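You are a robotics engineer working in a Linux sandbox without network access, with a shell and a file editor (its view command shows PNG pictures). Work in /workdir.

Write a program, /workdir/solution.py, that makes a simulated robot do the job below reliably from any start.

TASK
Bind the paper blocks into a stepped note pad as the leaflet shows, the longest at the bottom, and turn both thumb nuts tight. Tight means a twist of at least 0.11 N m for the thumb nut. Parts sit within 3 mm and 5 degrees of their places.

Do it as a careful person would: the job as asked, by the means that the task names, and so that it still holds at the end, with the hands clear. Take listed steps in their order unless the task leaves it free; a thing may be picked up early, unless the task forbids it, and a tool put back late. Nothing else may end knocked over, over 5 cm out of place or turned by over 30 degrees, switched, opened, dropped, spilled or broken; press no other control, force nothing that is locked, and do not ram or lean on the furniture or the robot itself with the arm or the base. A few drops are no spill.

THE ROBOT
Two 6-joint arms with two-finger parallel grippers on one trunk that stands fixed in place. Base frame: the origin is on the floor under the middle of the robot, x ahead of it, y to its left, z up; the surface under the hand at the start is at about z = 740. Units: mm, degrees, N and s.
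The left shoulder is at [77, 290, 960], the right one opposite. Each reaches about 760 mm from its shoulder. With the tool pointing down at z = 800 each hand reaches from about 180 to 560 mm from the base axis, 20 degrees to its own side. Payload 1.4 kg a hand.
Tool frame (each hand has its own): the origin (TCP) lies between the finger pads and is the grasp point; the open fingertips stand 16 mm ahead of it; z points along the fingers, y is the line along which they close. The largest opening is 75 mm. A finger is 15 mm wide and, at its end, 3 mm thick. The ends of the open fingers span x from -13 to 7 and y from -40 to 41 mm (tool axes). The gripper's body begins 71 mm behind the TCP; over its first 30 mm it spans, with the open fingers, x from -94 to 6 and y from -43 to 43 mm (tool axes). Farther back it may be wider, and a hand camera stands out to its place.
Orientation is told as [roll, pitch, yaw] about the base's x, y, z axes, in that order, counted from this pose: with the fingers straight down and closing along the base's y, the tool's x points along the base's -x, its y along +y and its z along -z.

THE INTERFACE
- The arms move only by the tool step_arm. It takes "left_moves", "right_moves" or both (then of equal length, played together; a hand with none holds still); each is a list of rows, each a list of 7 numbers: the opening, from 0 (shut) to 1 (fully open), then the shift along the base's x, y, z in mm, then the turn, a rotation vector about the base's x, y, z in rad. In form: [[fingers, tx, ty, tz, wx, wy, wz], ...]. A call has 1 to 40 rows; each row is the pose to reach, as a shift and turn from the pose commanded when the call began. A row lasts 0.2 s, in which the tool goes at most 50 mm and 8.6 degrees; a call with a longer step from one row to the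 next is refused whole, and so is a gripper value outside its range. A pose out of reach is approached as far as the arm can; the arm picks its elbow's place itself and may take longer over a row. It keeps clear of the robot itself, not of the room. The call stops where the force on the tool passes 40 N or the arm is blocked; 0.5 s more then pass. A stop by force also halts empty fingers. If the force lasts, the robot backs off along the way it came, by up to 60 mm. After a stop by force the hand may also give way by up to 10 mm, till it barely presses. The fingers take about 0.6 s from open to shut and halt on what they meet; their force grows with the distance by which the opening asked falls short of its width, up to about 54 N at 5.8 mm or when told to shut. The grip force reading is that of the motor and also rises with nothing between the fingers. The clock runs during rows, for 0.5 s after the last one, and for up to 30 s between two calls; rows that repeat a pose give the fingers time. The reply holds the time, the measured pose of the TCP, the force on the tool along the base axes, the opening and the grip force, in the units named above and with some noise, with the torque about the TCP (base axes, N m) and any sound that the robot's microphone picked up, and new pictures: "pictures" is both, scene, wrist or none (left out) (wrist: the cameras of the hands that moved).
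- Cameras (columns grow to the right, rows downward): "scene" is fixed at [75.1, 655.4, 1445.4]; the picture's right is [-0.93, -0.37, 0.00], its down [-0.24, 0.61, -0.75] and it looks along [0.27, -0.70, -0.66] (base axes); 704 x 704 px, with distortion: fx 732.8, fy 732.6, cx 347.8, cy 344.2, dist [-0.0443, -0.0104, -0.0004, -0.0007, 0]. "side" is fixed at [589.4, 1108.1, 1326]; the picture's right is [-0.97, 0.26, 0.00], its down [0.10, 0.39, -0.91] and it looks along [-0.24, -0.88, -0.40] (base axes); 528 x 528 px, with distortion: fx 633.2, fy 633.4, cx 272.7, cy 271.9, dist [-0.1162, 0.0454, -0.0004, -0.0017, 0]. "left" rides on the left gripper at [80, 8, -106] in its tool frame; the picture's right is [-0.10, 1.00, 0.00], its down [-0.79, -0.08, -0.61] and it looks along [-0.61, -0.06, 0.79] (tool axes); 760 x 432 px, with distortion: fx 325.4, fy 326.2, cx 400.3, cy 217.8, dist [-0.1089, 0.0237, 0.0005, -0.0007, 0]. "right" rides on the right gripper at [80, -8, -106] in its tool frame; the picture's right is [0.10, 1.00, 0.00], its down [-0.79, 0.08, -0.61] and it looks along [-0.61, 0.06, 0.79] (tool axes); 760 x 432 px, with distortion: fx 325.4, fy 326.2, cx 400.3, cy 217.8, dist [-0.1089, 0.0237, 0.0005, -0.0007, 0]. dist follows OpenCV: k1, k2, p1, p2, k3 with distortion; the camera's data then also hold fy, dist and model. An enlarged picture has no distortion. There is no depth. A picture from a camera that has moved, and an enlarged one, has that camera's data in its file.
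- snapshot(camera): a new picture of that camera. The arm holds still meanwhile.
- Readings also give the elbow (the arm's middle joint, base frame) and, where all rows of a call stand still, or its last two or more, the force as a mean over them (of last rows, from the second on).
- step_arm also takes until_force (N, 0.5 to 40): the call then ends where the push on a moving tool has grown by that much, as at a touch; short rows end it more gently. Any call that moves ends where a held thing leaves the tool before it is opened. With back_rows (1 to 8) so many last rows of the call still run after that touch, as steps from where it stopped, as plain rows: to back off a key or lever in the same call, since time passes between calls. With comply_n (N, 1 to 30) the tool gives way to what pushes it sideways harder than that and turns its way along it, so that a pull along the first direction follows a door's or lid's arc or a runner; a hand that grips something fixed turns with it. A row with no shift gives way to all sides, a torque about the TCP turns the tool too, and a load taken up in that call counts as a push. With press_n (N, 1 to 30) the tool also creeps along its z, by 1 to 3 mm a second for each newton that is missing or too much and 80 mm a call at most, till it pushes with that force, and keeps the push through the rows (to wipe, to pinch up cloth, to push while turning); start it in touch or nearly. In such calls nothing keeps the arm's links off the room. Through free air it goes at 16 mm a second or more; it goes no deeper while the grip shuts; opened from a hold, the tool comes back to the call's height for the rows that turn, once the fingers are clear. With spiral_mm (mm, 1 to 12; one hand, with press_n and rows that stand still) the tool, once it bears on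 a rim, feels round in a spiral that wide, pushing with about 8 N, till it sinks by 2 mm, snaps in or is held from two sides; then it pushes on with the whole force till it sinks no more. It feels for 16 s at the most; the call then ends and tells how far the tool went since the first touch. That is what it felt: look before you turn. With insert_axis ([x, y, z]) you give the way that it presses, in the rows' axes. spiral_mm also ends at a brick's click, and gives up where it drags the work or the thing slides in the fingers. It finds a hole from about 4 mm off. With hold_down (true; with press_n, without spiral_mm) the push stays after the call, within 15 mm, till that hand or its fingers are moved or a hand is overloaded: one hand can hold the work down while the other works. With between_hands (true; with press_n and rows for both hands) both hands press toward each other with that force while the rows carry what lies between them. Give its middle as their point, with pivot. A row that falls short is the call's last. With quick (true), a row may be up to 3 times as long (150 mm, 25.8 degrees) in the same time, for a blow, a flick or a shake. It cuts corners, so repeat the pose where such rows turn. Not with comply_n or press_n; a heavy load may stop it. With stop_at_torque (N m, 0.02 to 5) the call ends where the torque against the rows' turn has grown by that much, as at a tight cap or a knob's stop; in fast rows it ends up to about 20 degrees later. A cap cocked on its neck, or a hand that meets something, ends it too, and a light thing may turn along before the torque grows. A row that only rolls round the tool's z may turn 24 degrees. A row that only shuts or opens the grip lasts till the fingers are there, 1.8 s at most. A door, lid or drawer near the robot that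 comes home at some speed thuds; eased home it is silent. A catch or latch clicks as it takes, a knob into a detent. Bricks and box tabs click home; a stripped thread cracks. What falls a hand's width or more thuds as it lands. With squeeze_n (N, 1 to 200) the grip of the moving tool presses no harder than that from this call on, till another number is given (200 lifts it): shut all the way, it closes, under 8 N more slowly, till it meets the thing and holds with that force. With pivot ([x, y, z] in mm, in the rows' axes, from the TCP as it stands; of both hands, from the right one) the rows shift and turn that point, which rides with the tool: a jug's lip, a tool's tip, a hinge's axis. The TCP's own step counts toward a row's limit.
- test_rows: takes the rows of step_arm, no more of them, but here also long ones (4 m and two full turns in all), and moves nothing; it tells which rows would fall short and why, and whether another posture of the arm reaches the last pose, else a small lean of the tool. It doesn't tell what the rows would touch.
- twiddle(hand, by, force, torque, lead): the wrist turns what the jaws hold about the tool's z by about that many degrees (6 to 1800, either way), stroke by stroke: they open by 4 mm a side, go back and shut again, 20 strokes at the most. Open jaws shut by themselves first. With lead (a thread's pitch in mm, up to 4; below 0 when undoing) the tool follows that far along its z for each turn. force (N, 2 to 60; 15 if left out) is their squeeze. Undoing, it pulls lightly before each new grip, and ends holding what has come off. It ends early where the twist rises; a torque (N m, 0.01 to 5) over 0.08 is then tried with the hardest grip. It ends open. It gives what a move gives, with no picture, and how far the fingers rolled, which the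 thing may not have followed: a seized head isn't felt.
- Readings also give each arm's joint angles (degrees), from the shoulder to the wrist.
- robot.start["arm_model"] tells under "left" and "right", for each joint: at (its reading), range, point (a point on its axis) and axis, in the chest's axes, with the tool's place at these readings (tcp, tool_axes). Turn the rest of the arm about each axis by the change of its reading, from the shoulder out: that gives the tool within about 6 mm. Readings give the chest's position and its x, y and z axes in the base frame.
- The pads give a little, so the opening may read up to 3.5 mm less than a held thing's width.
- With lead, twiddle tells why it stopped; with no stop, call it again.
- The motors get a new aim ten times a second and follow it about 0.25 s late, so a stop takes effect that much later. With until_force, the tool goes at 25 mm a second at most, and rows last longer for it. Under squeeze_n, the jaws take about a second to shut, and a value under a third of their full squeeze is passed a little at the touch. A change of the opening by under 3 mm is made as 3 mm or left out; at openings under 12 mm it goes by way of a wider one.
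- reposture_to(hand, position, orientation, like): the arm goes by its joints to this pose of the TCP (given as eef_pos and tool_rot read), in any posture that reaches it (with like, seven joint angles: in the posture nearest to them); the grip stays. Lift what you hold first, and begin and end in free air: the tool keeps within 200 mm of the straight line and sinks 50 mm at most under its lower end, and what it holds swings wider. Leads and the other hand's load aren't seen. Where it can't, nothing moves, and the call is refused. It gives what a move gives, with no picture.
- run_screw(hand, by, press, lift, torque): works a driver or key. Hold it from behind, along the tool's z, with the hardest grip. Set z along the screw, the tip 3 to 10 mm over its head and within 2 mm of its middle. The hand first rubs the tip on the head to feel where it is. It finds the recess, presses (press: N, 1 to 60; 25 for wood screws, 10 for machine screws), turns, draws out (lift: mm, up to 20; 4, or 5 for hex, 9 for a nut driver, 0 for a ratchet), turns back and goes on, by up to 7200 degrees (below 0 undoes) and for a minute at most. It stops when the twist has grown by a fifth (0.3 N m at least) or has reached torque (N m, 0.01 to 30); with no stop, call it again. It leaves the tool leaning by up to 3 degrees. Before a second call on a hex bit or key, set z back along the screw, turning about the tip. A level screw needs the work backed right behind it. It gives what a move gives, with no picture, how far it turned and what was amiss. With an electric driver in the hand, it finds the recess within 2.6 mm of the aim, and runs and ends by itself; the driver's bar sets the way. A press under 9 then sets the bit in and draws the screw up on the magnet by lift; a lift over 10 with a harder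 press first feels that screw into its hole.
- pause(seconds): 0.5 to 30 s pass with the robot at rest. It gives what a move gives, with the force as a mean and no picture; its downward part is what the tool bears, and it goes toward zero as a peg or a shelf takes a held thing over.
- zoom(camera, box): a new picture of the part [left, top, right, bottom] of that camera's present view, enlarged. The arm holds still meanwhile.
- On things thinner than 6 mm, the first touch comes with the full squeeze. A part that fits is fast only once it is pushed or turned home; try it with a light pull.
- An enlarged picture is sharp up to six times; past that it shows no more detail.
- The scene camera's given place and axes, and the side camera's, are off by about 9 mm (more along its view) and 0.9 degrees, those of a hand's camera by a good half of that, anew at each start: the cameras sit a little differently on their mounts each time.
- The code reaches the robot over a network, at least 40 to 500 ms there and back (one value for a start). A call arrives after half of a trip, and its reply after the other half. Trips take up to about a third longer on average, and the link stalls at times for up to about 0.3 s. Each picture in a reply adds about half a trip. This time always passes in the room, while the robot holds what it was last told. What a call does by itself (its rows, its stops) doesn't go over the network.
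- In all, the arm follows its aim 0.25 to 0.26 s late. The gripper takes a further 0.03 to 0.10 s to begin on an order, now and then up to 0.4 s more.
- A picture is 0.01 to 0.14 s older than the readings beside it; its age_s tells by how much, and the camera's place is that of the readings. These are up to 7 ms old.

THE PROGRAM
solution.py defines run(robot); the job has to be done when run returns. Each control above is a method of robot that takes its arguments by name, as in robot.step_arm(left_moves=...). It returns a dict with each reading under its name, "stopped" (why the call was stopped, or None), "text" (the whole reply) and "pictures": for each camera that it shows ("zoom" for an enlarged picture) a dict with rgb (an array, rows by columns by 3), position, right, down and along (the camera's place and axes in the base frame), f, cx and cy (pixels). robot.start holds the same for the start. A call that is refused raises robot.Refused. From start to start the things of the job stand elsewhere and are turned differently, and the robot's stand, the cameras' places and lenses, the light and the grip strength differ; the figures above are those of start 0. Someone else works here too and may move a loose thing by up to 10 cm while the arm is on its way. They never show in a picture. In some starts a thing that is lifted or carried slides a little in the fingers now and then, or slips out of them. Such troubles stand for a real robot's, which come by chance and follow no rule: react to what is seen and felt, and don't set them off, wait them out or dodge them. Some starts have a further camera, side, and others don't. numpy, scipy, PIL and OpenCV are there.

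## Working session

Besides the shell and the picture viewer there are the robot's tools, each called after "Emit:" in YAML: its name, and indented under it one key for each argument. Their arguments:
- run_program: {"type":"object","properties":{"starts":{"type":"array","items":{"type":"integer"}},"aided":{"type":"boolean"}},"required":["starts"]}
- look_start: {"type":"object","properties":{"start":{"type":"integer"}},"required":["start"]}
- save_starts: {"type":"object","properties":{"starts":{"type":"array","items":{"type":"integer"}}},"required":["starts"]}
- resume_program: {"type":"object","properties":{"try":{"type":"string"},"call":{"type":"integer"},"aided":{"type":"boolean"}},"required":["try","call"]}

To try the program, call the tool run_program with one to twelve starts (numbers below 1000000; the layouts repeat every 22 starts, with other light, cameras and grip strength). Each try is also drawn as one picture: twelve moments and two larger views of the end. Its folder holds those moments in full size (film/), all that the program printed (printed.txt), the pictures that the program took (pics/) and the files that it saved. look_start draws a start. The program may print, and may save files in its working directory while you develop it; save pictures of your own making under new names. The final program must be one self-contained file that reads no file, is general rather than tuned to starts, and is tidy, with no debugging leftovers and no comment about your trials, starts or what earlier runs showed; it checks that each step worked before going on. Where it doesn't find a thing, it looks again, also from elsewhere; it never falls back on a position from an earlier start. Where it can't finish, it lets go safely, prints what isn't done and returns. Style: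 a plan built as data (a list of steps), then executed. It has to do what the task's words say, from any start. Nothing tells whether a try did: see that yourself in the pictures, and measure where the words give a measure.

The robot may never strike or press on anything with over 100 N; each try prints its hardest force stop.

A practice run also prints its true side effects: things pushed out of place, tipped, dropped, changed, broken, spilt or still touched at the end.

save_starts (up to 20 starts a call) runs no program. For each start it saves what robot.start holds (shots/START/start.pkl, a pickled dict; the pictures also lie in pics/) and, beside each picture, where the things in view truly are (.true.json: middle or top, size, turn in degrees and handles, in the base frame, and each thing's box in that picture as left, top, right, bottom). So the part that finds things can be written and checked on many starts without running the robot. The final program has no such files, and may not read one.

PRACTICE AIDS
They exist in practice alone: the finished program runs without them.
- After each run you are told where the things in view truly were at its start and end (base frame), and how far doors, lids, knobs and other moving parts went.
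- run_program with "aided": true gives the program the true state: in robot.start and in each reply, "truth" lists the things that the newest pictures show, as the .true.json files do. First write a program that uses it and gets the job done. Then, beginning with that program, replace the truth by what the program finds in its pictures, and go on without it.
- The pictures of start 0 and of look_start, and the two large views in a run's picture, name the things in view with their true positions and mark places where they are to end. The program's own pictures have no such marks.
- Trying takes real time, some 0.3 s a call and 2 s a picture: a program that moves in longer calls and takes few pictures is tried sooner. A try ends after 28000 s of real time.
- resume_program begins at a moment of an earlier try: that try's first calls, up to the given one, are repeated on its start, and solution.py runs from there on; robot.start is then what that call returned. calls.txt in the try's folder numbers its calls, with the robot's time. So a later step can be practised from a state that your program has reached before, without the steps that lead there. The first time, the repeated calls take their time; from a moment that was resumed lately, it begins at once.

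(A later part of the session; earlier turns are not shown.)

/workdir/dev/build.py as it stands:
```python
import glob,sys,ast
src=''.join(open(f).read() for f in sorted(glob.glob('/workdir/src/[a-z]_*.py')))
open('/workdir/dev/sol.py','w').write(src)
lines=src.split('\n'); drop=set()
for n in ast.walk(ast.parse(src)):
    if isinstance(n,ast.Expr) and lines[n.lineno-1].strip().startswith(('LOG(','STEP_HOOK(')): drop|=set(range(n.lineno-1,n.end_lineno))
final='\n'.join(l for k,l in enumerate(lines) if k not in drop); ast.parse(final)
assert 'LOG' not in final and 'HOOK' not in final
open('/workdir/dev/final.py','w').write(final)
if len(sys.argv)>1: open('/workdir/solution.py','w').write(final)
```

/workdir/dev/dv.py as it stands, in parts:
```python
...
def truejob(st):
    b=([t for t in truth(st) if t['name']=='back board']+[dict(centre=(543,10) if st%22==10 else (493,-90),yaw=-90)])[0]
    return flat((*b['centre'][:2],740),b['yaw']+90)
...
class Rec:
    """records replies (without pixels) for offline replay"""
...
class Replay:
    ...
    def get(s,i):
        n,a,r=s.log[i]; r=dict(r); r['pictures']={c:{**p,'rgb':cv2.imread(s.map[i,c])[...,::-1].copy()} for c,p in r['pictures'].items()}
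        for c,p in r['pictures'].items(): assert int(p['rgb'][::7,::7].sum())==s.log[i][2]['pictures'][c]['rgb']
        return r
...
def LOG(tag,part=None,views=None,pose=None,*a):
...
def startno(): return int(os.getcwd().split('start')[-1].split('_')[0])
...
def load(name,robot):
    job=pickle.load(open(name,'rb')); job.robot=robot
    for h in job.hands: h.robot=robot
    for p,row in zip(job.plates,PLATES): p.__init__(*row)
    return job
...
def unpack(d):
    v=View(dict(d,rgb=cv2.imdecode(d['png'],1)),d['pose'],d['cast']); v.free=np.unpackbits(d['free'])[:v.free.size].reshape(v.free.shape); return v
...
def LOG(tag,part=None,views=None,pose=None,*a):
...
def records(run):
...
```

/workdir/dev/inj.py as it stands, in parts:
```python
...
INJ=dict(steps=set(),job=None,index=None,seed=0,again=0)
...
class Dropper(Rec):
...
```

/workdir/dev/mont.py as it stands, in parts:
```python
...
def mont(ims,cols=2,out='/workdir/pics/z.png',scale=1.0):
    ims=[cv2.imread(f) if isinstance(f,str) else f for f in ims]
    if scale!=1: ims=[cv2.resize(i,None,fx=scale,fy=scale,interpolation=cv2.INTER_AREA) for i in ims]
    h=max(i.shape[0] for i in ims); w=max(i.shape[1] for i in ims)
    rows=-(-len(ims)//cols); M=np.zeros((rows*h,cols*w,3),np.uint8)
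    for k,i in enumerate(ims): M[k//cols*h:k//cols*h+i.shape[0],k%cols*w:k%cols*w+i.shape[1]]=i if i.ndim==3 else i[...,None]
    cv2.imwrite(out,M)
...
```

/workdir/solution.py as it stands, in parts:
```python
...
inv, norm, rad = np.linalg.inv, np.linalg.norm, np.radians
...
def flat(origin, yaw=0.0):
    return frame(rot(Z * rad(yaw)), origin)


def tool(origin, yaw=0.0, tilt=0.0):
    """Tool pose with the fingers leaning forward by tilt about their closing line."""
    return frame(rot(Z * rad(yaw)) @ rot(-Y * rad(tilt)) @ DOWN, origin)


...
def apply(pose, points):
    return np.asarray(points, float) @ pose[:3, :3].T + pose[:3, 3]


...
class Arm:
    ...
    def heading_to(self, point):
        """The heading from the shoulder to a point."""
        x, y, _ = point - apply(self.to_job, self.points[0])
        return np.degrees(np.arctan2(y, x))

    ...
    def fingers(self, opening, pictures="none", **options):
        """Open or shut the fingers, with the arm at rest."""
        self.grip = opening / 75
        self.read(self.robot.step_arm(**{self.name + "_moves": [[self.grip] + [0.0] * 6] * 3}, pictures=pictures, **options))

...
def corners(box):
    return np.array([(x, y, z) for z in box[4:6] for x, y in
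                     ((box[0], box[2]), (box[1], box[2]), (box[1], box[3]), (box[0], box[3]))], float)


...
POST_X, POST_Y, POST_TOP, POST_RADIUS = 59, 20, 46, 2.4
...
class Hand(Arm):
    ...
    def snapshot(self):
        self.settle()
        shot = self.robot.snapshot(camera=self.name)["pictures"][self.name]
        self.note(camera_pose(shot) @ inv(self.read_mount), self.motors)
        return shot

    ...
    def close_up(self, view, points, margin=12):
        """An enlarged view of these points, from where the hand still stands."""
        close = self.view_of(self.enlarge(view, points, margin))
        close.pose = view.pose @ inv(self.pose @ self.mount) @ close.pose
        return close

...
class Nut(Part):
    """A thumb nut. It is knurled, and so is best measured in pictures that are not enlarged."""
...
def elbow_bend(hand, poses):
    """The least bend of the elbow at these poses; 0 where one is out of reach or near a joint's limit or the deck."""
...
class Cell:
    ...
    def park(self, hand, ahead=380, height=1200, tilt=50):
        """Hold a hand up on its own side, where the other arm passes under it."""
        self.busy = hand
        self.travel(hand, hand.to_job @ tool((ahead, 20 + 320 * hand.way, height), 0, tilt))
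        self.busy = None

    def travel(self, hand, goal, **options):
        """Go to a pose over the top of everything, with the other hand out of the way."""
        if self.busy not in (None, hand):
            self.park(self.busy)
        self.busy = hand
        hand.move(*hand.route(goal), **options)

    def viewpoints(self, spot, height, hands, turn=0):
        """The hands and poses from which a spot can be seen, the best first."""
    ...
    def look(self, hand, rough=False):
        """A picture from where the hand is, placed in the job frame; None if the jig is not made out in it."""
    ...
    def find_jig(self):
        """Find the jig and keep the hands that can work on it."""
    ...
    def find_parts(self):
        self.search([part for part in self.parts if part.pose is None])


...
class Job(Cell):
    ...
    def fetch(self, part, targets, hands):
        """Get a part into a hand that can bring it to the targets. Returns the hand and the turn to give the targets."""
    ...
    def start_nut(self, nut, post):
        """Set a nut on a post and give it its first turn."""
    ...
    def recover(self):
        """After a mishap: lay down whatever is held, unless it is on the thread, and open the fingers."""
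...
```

```bash
cd /workdir/dev; time python3 t8.py; cat ed.py; cat mont.py
```

```text
165 95 up 0.76 0.90 lean 0 hd -19 | ly180 0.66 0.87 lean 71 hd 177 | ly0 0.53 0.86 lean 94 hd -1
165 96 up 0.78 0.82 lean 0 hd -172 | ly180 0.62 0.83 lean 79 hd -176 | inv 0.63 0.75 lean 179 hd -121
165 98 up 0.81 0.79 lean 0 hd 30 | ly210 0.67 0.77 lean 96 hd -161 | ly180 0.65 0.78 lean 98 hd -161
165 100 up 0.79 0.81 lean 0 hd -59 | ly210 0.58 0.79 lean 78 hd -157 | ly60 0.57 0.79 lean 99 hd 40
165 103 inv 0.75 0.70 lean 179 hd 132 | ly150 0.73 0.67 lean 77 hd 148 | ly120 0.71 0.69 lean 78 hd 139
165 105 ly330 0.71 0.66 lean 104 hd -51 | ly60 0.72 0.65 lean 103 hd 58 | ly120 0.73 0.64 lean 75 hd 137
165 108 inv 0.81 0.69 lean 180 hd 88 | up 0.81 0.68 lean 1 hd -33 | ly60 0.73 0.70 lean 99 hd 59
165 109 inv 0.80 0.75 lean 179 hd 141 | ly180 0.70 0.76 lean 101 hd 177 | ly0 0.66 0.77 lean 80 hd 5
165 110 inv 0.81 0.73 lean 180 hd -149 | ly0 0.66 0.73 lean 86 hd 4 | ly180 0.62 0.72 lean 96 hd 176
165 113 inv 0.70 0.59 lean 179 hd 112 | ly300 0.68 0.60 lean 94 hd -92 | up 0.67 0.58 lean 0 hd -36
165 116 ly60 0.69 0.64 lean 101 hd 64 | ly180 0.67 0.62 lean 70 hd 172 | ly270 0.66 0.62 lean 89 hd -97
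165 117 inv 0.83 0.66 lean 180 hd 144 | ly0 0.68 0.66 lean 97 hd 3 | ly180 0.59 0.63 lean 90 hd 175
165 121 inv 0.75 0.58 lean 179 hd 118 | ly60 0.66 0.60 lean 104 hd 62 | ly270 0.68 0.56 lean 87 hd -86
165 124 inv 0.74 0.59 lean 179 hd 118 | up 0.72 0.59 lean 1 hd -37 | ly60 0.68 0.63 lean 103 hd 63
166 88 up 0.71 0.82 lean 1 hd 36 | ly180 0.62 0.82 lean 91 hd 177 | ly0 0.59 0.82 lean 103 hd -7
166 89 up 0.76 0.68 lean 0 hd 29 | ly300 0.61 0.64 lean 84 hd -68 | ly120 0.63 0.62 lean 98 hd 115
166 92 ly0 0.66 0.64 lean 96 hd -3 | ly270 0.66 0.61 lean 86 hd -98 | ly30 0.61 0.65 lean 92 hd 16
166 94 ly0 0.73 0.76 lean 98 hd 0 | ly330 0.73 0.76 lean 98 hd -1 | up 0.66 0.73 lean 0 hd -142
166 96 up 0.83 0.86 lean 1 hd 157 | ly60 0.72 0.82 lean 93 hd 57 | ly300 0.71 0.81 lean 100 hd -73
166 97 ly0 0.82 0.70 lean 93 hd 0 | ly240 0.75 0.72 lean 90 hd -102 | inv 0.75 0.68 lean 180 hd 24
166 98 ly0 0.63 0.74 lean 96 hd 2 | up 0.52 0.78 lean 1 hd -55 | ly210 0.54 0.75 lean 81 hd -170
166 99 ly0 0.72 0.63 lean 95 hd -2 | ly30 0.72 0.62 lean 70 hd 3 | ly330 0.65 0.60 lean 79 hd -16
166 104 up 0.62 0.73 lean 1 hd 140 | ly330 0.62 0.70 lean 98 hd 1 | ly180 0.60 0.71 lean 76 hd 179
166 107 ly0 0.78 0.73 lean 92 hd -2 | ly330 0.77 0.73 lean 91 hd -3 | ly240 0.77 0.72 lean 93 hd -99
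166 110 ly0 0.78 0.73 lean 92 hd -2 | ly330 0.77 0.73 lean 92 hd -6 | ly240 0.76 0.71 lean 84 hd -114
166 111 ly0 0.58 0.75 lean 96 hd 1 | ly210 0.60 0.71 lean 90 hd -172 | ly150 0.60 0.65 lean 90 hd 145
166 116 ly0 0.63 0.70 lean 97 hd -2 | ly30 0.60 0.69 lean 94 hd 7 | ly180 0.59 0.69 lean 76 hd 179
162 123 up 0.76 0.86 lean 0 hd 89 | ly180 0.72 0.84 lean 72 hd -179 | ly150 0.66 0.84 lean 70 hd 164
162 126 ly90 0.71 0.57 lean 81 hd 96 | ly270 0.67 0.57 lean 83 hd -85 | ly0 0.74 0.50 lean 100 hd -4
162 127 ly300 0.70 0.59 lean 111 hd -56 | ly0 0.65 0.52 lean 102 hd -6 | ly120 0.65 0.51 lean 94 hd 133
162 135 ly60 0.74 0.54 lean 84 hd 90 | ly300 0.63 0.59 lean 94 hd -76 | ly90 0.71 0.51 lean 85 hd 91
162 138 ly330 0.66 0.68 lean 87 hd -4 | ly90 0.71 0.59 lean 88 hd 90 | ly0 0.62 0.66 lean 85 hd 0
162 132 up 0.80 0.83 lean 0 hd 114 | ly90 0.65 0.80 lean 77 hd 103 | ly210 0.62 0.80 lean 102 hd -152
def edit(p,*pairs):
    p='/workdir/src/'+p; s=open(p).read()
    for a,b in pairs:
        assert s.count(a)==1,(s.count(a),a); s=s.replace(a,b)
    open(p,'w').write(s)
def cut(p,start,end,new):
    p='/workdir/src/'+p; s=open(p).read()
    assert s.count(start)==1,(s.count(start),start)
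    i=s.index(start); j=s.index(end,i)
    open(p,'w').write(s[:i]+new+s[j:])
import cv2,sys,numpy as np
def mont(ims,cols=2,out='/workdir/pics/z.png',scale=1.0):
    ims=[cv2.imread(f) if isinstance(f,str) else f for f in ims]
    if scale!=1: ims=[cv2.resize(i,None,fx=scale,fy=scale,interpolation=cv2.INTER_AREA) for i in ims]
    h=max(i.shape[0] for i in ims); w=max(i.shape[1] for i in ims)
    rows=-(-len(ims)//cols); M=np.zeros((rows*h,cols*w,3),np.uint8)
    for k,i in enumerate(ims): M[k//cols*h:k//cols*h+i.shape[0],k%cols*w:k%cols*w+i.shape[1]]=i if i.ndim==3 else i[...,None]
    cv2.imwrite(out,M)
if __name__=='__main__':
    d=sys.argv[1]; mont([f'{d}/pics/{n}.png' for n in sys.argv[2:]])
real	0m16.510s
user	0m15.826s
sys	0m0.482s
```

```bash
cd /workdir; for d in runs/053_start*; do echo $d $(grep "^== 12" $d/log.txt); done; python3 - <<'E'
import json,glob
f=glob.glob('/workdir/shots/1/pics/*left.true.json')[0]
print([t for t in json.load(open(f))['things'] if 'nut' in t['name']])
E
cat > dev/nd.py <<'E'
import sys; sys.path.insert(0,'/workdir/dev')
from inj import *
def run(robot):
    st=startno(); rb=Dropper(robot); job=load(glob.glob('/workdir/runs/053_start%d'%st)[0]+'/job12.pkl',rb)
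    INJ.update(job=job,seed=SEED)
    for k,(nut,side) in enumerate(zip(job.nuts,(1,-1))):
        INJ['steps']={12+k}; INJ['index']=12+k
        try: job.start_nut(nut,np.array([POST_X,side*POST_Y,job.level]))
        except Trouble as e: print(e); job.recover()
    for h in job.hands: job.park(h)
    tr=robot.snapshot(camera='scene')['truth']; tr=tr.get('things',[]) if isinstance(tr,dict) else tr
    nuts=[t for t in tr if t['name']=='thumb nut']; print(nuts)
    for t in nuts:
        c=apply(inv(truejob(st)),t['centre'])
        for height,turn in ((270,0),(190,0),(190,35)):
            for hand,pose in job.viewpoints(c,height,job.hands,turn)[:1]:
                job.travel(hand,pose,grip=75); v=job.look(hand)
                if v: LOG('data',Nut(),[v,hand.close_up(v,c+corners((-9,9,-9,9,-9,9)))],None,c,t)
SEED=0
E
cp dev/nd.py solution.py; python3 dev/build.py
```

```text
runs/053_start177 == 12 screw the left thumb nut down call 380 t 830
runs/053_start178 == 12 screw the left thumb nut down call 419 t 1030
runs/053_start179 == 12 screw the left thumb nut down call 383 t 916
runs/053_start180 == 12 screw the left thumb nut down call 405 t 908
runs/053_start181 == 12 screw the left thumb nut down call 395 t 910
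runs/053_start182 == 12 screw the left thumb nut down call 392 t 910
runs/053_start183 == 12 screw the left thumb nut down call 389 t 884
runs/053_start184 == 12 screw the left thumb nut down call 376 t 835
runs/053_start185 == 12 screw the left thumb nut down call 404 t 860
runs/053_start186 == 12 screw the left thumb nut down call 399 t 931
runs/053_start187 == 12 screw the left thumb nut down call 398 t 852
runs/053_start188 == 12 screw the left thumb nut down call 417 t 871
[{'name': 'thumb nut', 'centre': [315.0, 48.0, 747.0], 'size': [16.0, 16.0, 15.0], 'yaw': -88.0, 'tilt': 0, 'foot_top_z': [740.0, 755.0], 'box': [206, 59, 229, 81]}, {'name': 'thumb nut', 'centre': [301.0, -56.0, 747.0], 'size': [16.0, 16.0, 15.0], 'yaw': -61.0, 'tilt': 0, 'foot_top_z': [740.0, 755.0], 'box': [99, 60, 125, 83]}]
```

Emit:
resume_program:
  try: "053_start177"
  call: 380
  aided: true

```text
start 177: the program ran to its end; ended at 655 s after 58 calls; force stops 0; side effects: pad nut a on the floor; picture: runs/055_start177/film.png
truly, at the start (base frame, mm): purple paper block middle [522.0, 113.0, 755.0], turned -89.0 degrees; blue paper block middle [526.0, -175.0, 755.0], turned -91.0 degrees; teal paper block middle [530.0, -95.0, 755.0], turned -89.0 degrees; green paper block middle [534.0, 196.0, 755.0], turned -91.0 degrees; yellow paper block middle [538.0, -259.0, 755.0], turned -89.0 degrees; orange paper block middle [385.0, 115.0, 755.0], turned -91.0 degrees; red paper block middle [389.0, -176.0, 755.0], turned -89.0 degrees; pink paper block middle [551.0, 287.0, 755.0], turned -91.0 degrees; front cover middle [397.0, 196.0, 755.0], turned -89.0 degrees; binding bar middle [361.0, -16.0, 742.0], turned -143.0 degrees; thumb nut middle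 [315.0, 48.0, 747.0], turned -88.0 degrees; thumb nut middle [301.0, -56.0, 747.0], turned -61.0 degrees; back board middle [493.0, 10.0, 763.0], turned -90.0 degrees; green tape roll middle [455.0, 400.0, 747.0], turned -90.0 degrees; leaflet middle [691.0, 10.0, 873.0], turned -90.0 degrees; blue tape roll middle [390.0, 475.0, 747.0], turned -90.0 degrees
truly, at the end (base frame, mm): purple paper block middle [496.0, 9.0, 749.0], turned -90.0 degrees; blue paper block middle [499.0, 9.0, 752.0], turned -90.0 degrees; teal paper block middle [503.0, 9.0, 755.0], turned -90.0 degrees; green paper block middle [508.0, 11.0, 758.0], turned -90.0 degrees; yellow paper block middle [512.0, 11.0, 761.0], turned -90.0 degrees; orange paper block middle [516.0, 10.0, 764.0], turned -90.0 degrees; red paper block middle [520.0, 10.0, 767.0], turned -90.0 degrees; pink paper block middle [524.0, 9.0, 770.0], turned -90.0 degrees; front cover middle [528.0, 10.0, 773.0], turned -91.0 degrees; binding bar middle [552.0, 9.0, 776.0], turned 90.0 degrees; thumb nut middle [782.0, 300.0, 8.0], turned 3.0 degrees; thumb nut middle [459.0, -45.0, 748.0], turned 3.0 degrees; back board middle [493.0, 10.0, 763.0], turned -90.0 degrees; leaflet middle [691.0, 10.0, 873.0], turned -90.0 degrees; green tape roll middle [455.0, 400.0, 747.0], turned -90.0 degrees
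the thumb nut slipped out of the left hand
the thumb nut slipped out of the right hand
[{'name': 'thumb nut', 'centre': [782.0, 300.0, 8.0], 'size': [16.0, 16.0, 15.0], 'yaw': 3.0, 'tilt': 90, 'foot_top_z': [-1.0, 17.0]}, {'name': 'thumb nut', 'centre': [459.0, -45.0, 748.0], 'size': [16.0, 16.0, 15.0], 'yaw': 3.0, 'tilt': 90, 'foot_top_z': [739.0, 757.0]}]
```

Emit:
resume_program:
  try: "053_start179"
  call: 383
  aided: true

```text
start 179: the program ran to its end; ended at 646 s after 54 calls; force stops 0; side effects: none; picture: runs/056_start179/film.png
truly, at the start (base frame, mm): purple paper block middle [555.0, -253.0, 755.0], turned -134.0 degrees; blue paper block middle [354.0, -460.0, 755.0], turned -136.0 degrees; teal paper block middle [414.0, -406.0, 755.0], turned -134.0 degrees; green paper block middle [623.0, -203.0, 755.0], turned -136.0 degrees; yellow paper block middle [314.0, -537.0, 755.0], turned -134.0 degrees; orange paper block middle [460.0, -156.0, 755.0], turned -136.0 degrees; red paper block middle [257.0, -364.0, 755.0], turned -134.0 degrees; pink paper block middle [689.0, -156.0, 755.0], turned -135.0 degrees; front cover middle [525.0, -107.0, 755.0], turned -134.0 degrees; binding bar middle [357.0, -278.0, 742.0], turned 134.0 degrees; thumb nut middle [389.0, -191.0, 747.0], turned 49.0 degrees; thumb nut middle [294.0, -224.0, 747.0], turned -163.0 degrees; back board middle [462.0, -306.0, 763.0], turned -135.0 degrees; leaflet middle [602.0, -446.0, 873.0], turned -135.0 degrees
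truly, at the end (base frame, mm): purple paper block middle [464.0, -308.0, 749.0], turned -135.0 degrees; blue paper block middle [467.0, -310.0, 752.0], turned -135.0 degrees; teal paper block middle [470.0, -313.0, 755.0], turned -135.0 degrees; green paper block middle [472.0, -316.0, 758.0], turned -135.0 degrees; yellow paper block middle [475.0, -319.0, 761.0], turned -135.0 degrees; orange paper block middle [478.0, -322.0, 764.0], turned -135.0 degrees; red paper block middle [480.0, -324.0, 767.0], turned -135.0 degrees; pink paper block middle [484.0, -327.0, 770.0], turned -135.0 degrees; front cover middle [486.0, -330.0, 772.0], turned -135.0 degrees; binding bar middle [504.0, -347.0, 776.0], turned 45.0 degrees; thumb nut middle [489.0, -300.0, 781.0], turned 89.0 degrees; thumb nut middle [377.0, -276.0, 747.0], turned -112.0 degrees; back board middle [462.0, -305.0, 763.0], turned -135.0 degrees; leaflet middle [602.0, -446.0, 873.0], turned -135.0 degrees; green tape roll middle [711.0, -3.0, 747.0], turned -135.0 degrees; red tape roll middle [779.0, -72.0, 747.0], turned -135.0 degrees
the thumb nut slipped out of the right hand
the thumb nut slipped out of the right hand
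[{'name': 'thumb nut', 'centre': [489.0, -300.0, 781.0], 'size': [16.0, 16.0, 15.0], 'yaw': 89.0, 'tilt': 0, 'foot_top_z': [773.0, 788.0]}, {'name': 'thumb nut', 'centre': [377.0, -276.0, 747.0], 'size': [16.0, 16.0, 15.0], 'yaw': -112.0, 'tilt': 180, 'foot_top_z': [740.0, 755.0]}]
```

```bash
cd /workdir/dev; cat ../runs/055_start177/log.txt | tail -8; cat ../runs/056_start179/log.txt | tail -8; python3 - <<'E'
from dv import *
ims=[]
for r in records('055')+records('056'):
    if r[2]=='data': ims.append(unpack(r[4][1]).rgb[...,::-1]); print(ims[-1].shape, unpack(r[4][1]).focal)
mont(ims,cols=3,scale=0.6)
E
```

```text
  creep   [-0.1  0.1 -0.6  0.   0.1 -0. ]
data #7 thumb  [ 289.  290. -732.] {'name': 'thumb nut', 'centre': [782.0, 300.0, 8.0], 'size': [16.0, 16.0, 15.0], 'yaw': 3.0, 'tilt': 90, 'foot_top_z': [-1.0, 17.0]}
  creep   [ 0.   0.2  0.5 -0.1  0.   0. ]
data #8 thumb  [-34. -55.   8.] {'name': 'thumb nut', 'centre': [459.0, -45.0, 748.0], 'size': [16.0, 16.0, 15.0], 'yaw': 3.0, 'tilt': 90, 'foot_top_z': [739.0, 757.0]}
  creep   [ 0.1  0.   0.2 -0.1 -0.  -0.1]
data #9 thumb  [-34. -55.   8.] {'name': 'thumb nut', 'centre': [459.0, -45.0, 748.0], 'size': [16.0, 16.0, 15.0], 'yaw': 3.0, 'tilt': 90, 'foot_top_z': [739.0, 757.0]}
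  creep   [-0.2  0.   0.5 -0.1 -0.1 -0.1]
data #10 thumb  [-34. -55.   8.] {'name': 'thumb nut', 'centre': [459.0, -45.0, 748.0], 'size': [16.0, 16.0, 15.0], 'yaw': 3.0, 'tilt': 90, 'foot_top_z': [739.0, 757.0]}
  creep   [-0.4  0.5 -0.1 -0.  -0.   0. ]
data #7 thumb  [14.8 23.3 41. ] {'name': 'thumb nut', 'centre': [489.0, -300.0, 781.0], 'size': [16.0, 16.0, 15.0], 'yaw': 89.0, 'tilt': 0, 'foot_top_z': [773.0, 788.0]}
  creep   [-0.3  0.3  0.1 -0.1 -0.   0.1]
data #8 thumb  [-81.3 -38.9   7. ] {'name': 'thumb nut', 'centre': [377.0, -276.0, 747.0], 'size': [16.0, 16.0, 15.0], 'yaw': -112.0, 'tilt': 180, 'foot_top_z': [740.0, 755.0]}
  creep   [-0.5  0.5 -0.1 -0.   0.   0. ]
data #9 thumb  [-81.3 -38.9   7. ] {'name': 'thumb nut', 'centre': [377.0, -276.0, 747.0], 'size': [16.0, 16.0, 15.0], 'yaw': -112.0, 'tilt': 180, 'foot_top_z': [740.0, 755.0]}
  creep   [-0.2  0.1  0.3 -0.  -0.   0.1]
data #10 thumb  [-81.3 -38.9   7. ] {'name': 'thumb nut', 'centre': [377.0, -276.0, 747.0], 'size': [16.0, 16.0, 15.0], 'yaw': -112.0, 'tilt': 180, 'foot_top_z': [740.0, 755.0]}
(434, 760, 3) [1868.5 1868.5]
(434, 760, 3) [1875.7 1875.7]
(434, 760, 3) [1873.3 1873.3]
(434, 760, 3) [1863.8 1863.8]
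(434, 760, 3) [1866.2 1866.2]
(434, 760, 3) [1760.6 1760.6]
(434, 760, 3) [1868.5 1868.5]
(434, 760, 3) [1709.2 1709.2]
(434, 760, 3) [1476.3 1476.3]
(434, 760, 3) [1868.5 1868.5]
(434, 760, 3) [1880.5 1880.5]
(434, 760, 3) [1727.3 1727.3]
```

View /workdir/pics/z.png

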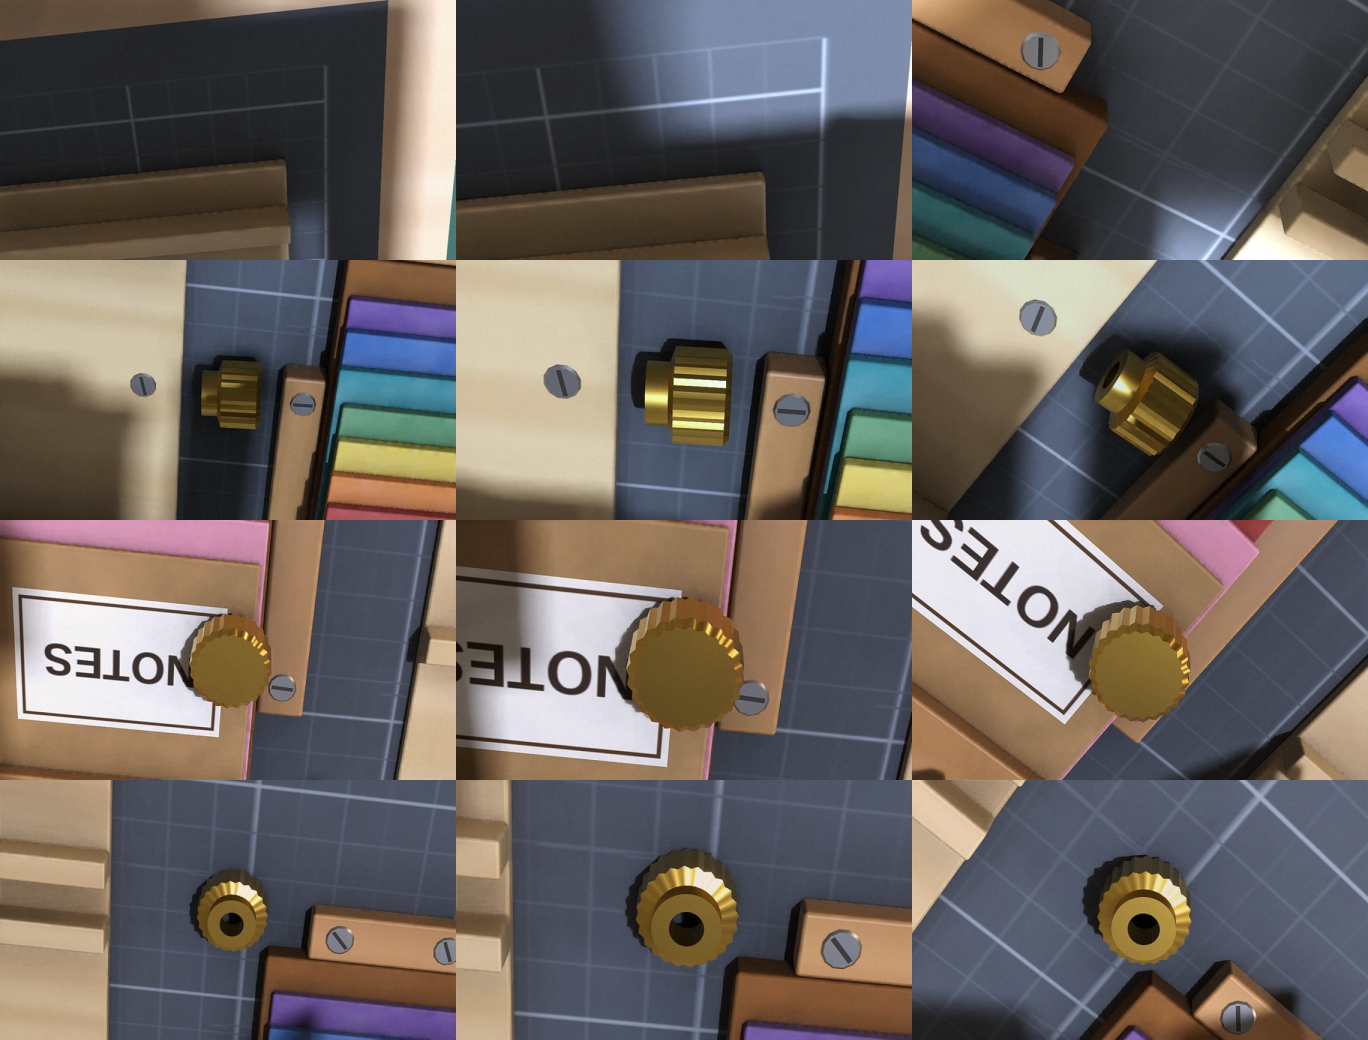

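```bash
cd /workdir; cat > dev/nd2.py <<'E'
import sys; sys.path.insert(0,'/workdir/dev')
from dv import *
def run(robot):
    st=startno(); rb=Rec(robot); job=Job(rb); rng=np.random.default_rng(st)
    job.find_jig(); job.find_parts()
    for k,nut in enumerate(job.nuts):
        hand,turn=job.fetch(nut,[flat((POST_X,0,60))],job.hands) 
        for _ in range(30):
            at=np.array([rng.uniform(-120,20),rng.uniform(-60,60) if k else rng.uniform(-130,130),rng.uniform(32,45)])
            goal=tool(at,hand.heading_to(at)+rng.uniform(-50,50),rng.choice([-10,-5,0]))
            if elbow_bend(hand,[goal])>35: break
        job.travel(hand,goal); hand.part=None; hand.fingers(40)
    for h in job.hands: job.park(h)
    tr=robot.snapshot(camera='scene')['truth']; tr=tr.get('things',[]) if isinstance(tr,dict) else tr
    nuts=[t for t in tr if t['name']=='thumb nut']; print([(t['tilt'],t['yaw']) for t in nuts])
    for t in nuts:
        c=apply(inv(truejob(st)),t['centre'])
        if c[2]<0: continue
        for height,turn,off in ((270,0,60),(230,0,40),(160,rng.uniform(-35,35),0)):
            for hand,pose in job.viewpoints(c+np.r_[rng.uniform(-off,off,2),0],height,job.hands,turn)[:1]:
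                job.travel(hand,pose,grip=75); v=job.look(hand)
                if v: LOG('data',Nut(),[v,hand.close_up(v,c+corners((-9,9,-9,9,-9,9)))],None,c,t)
E
cp dev/nd2.py solution.py
```

```text
(no output)
```

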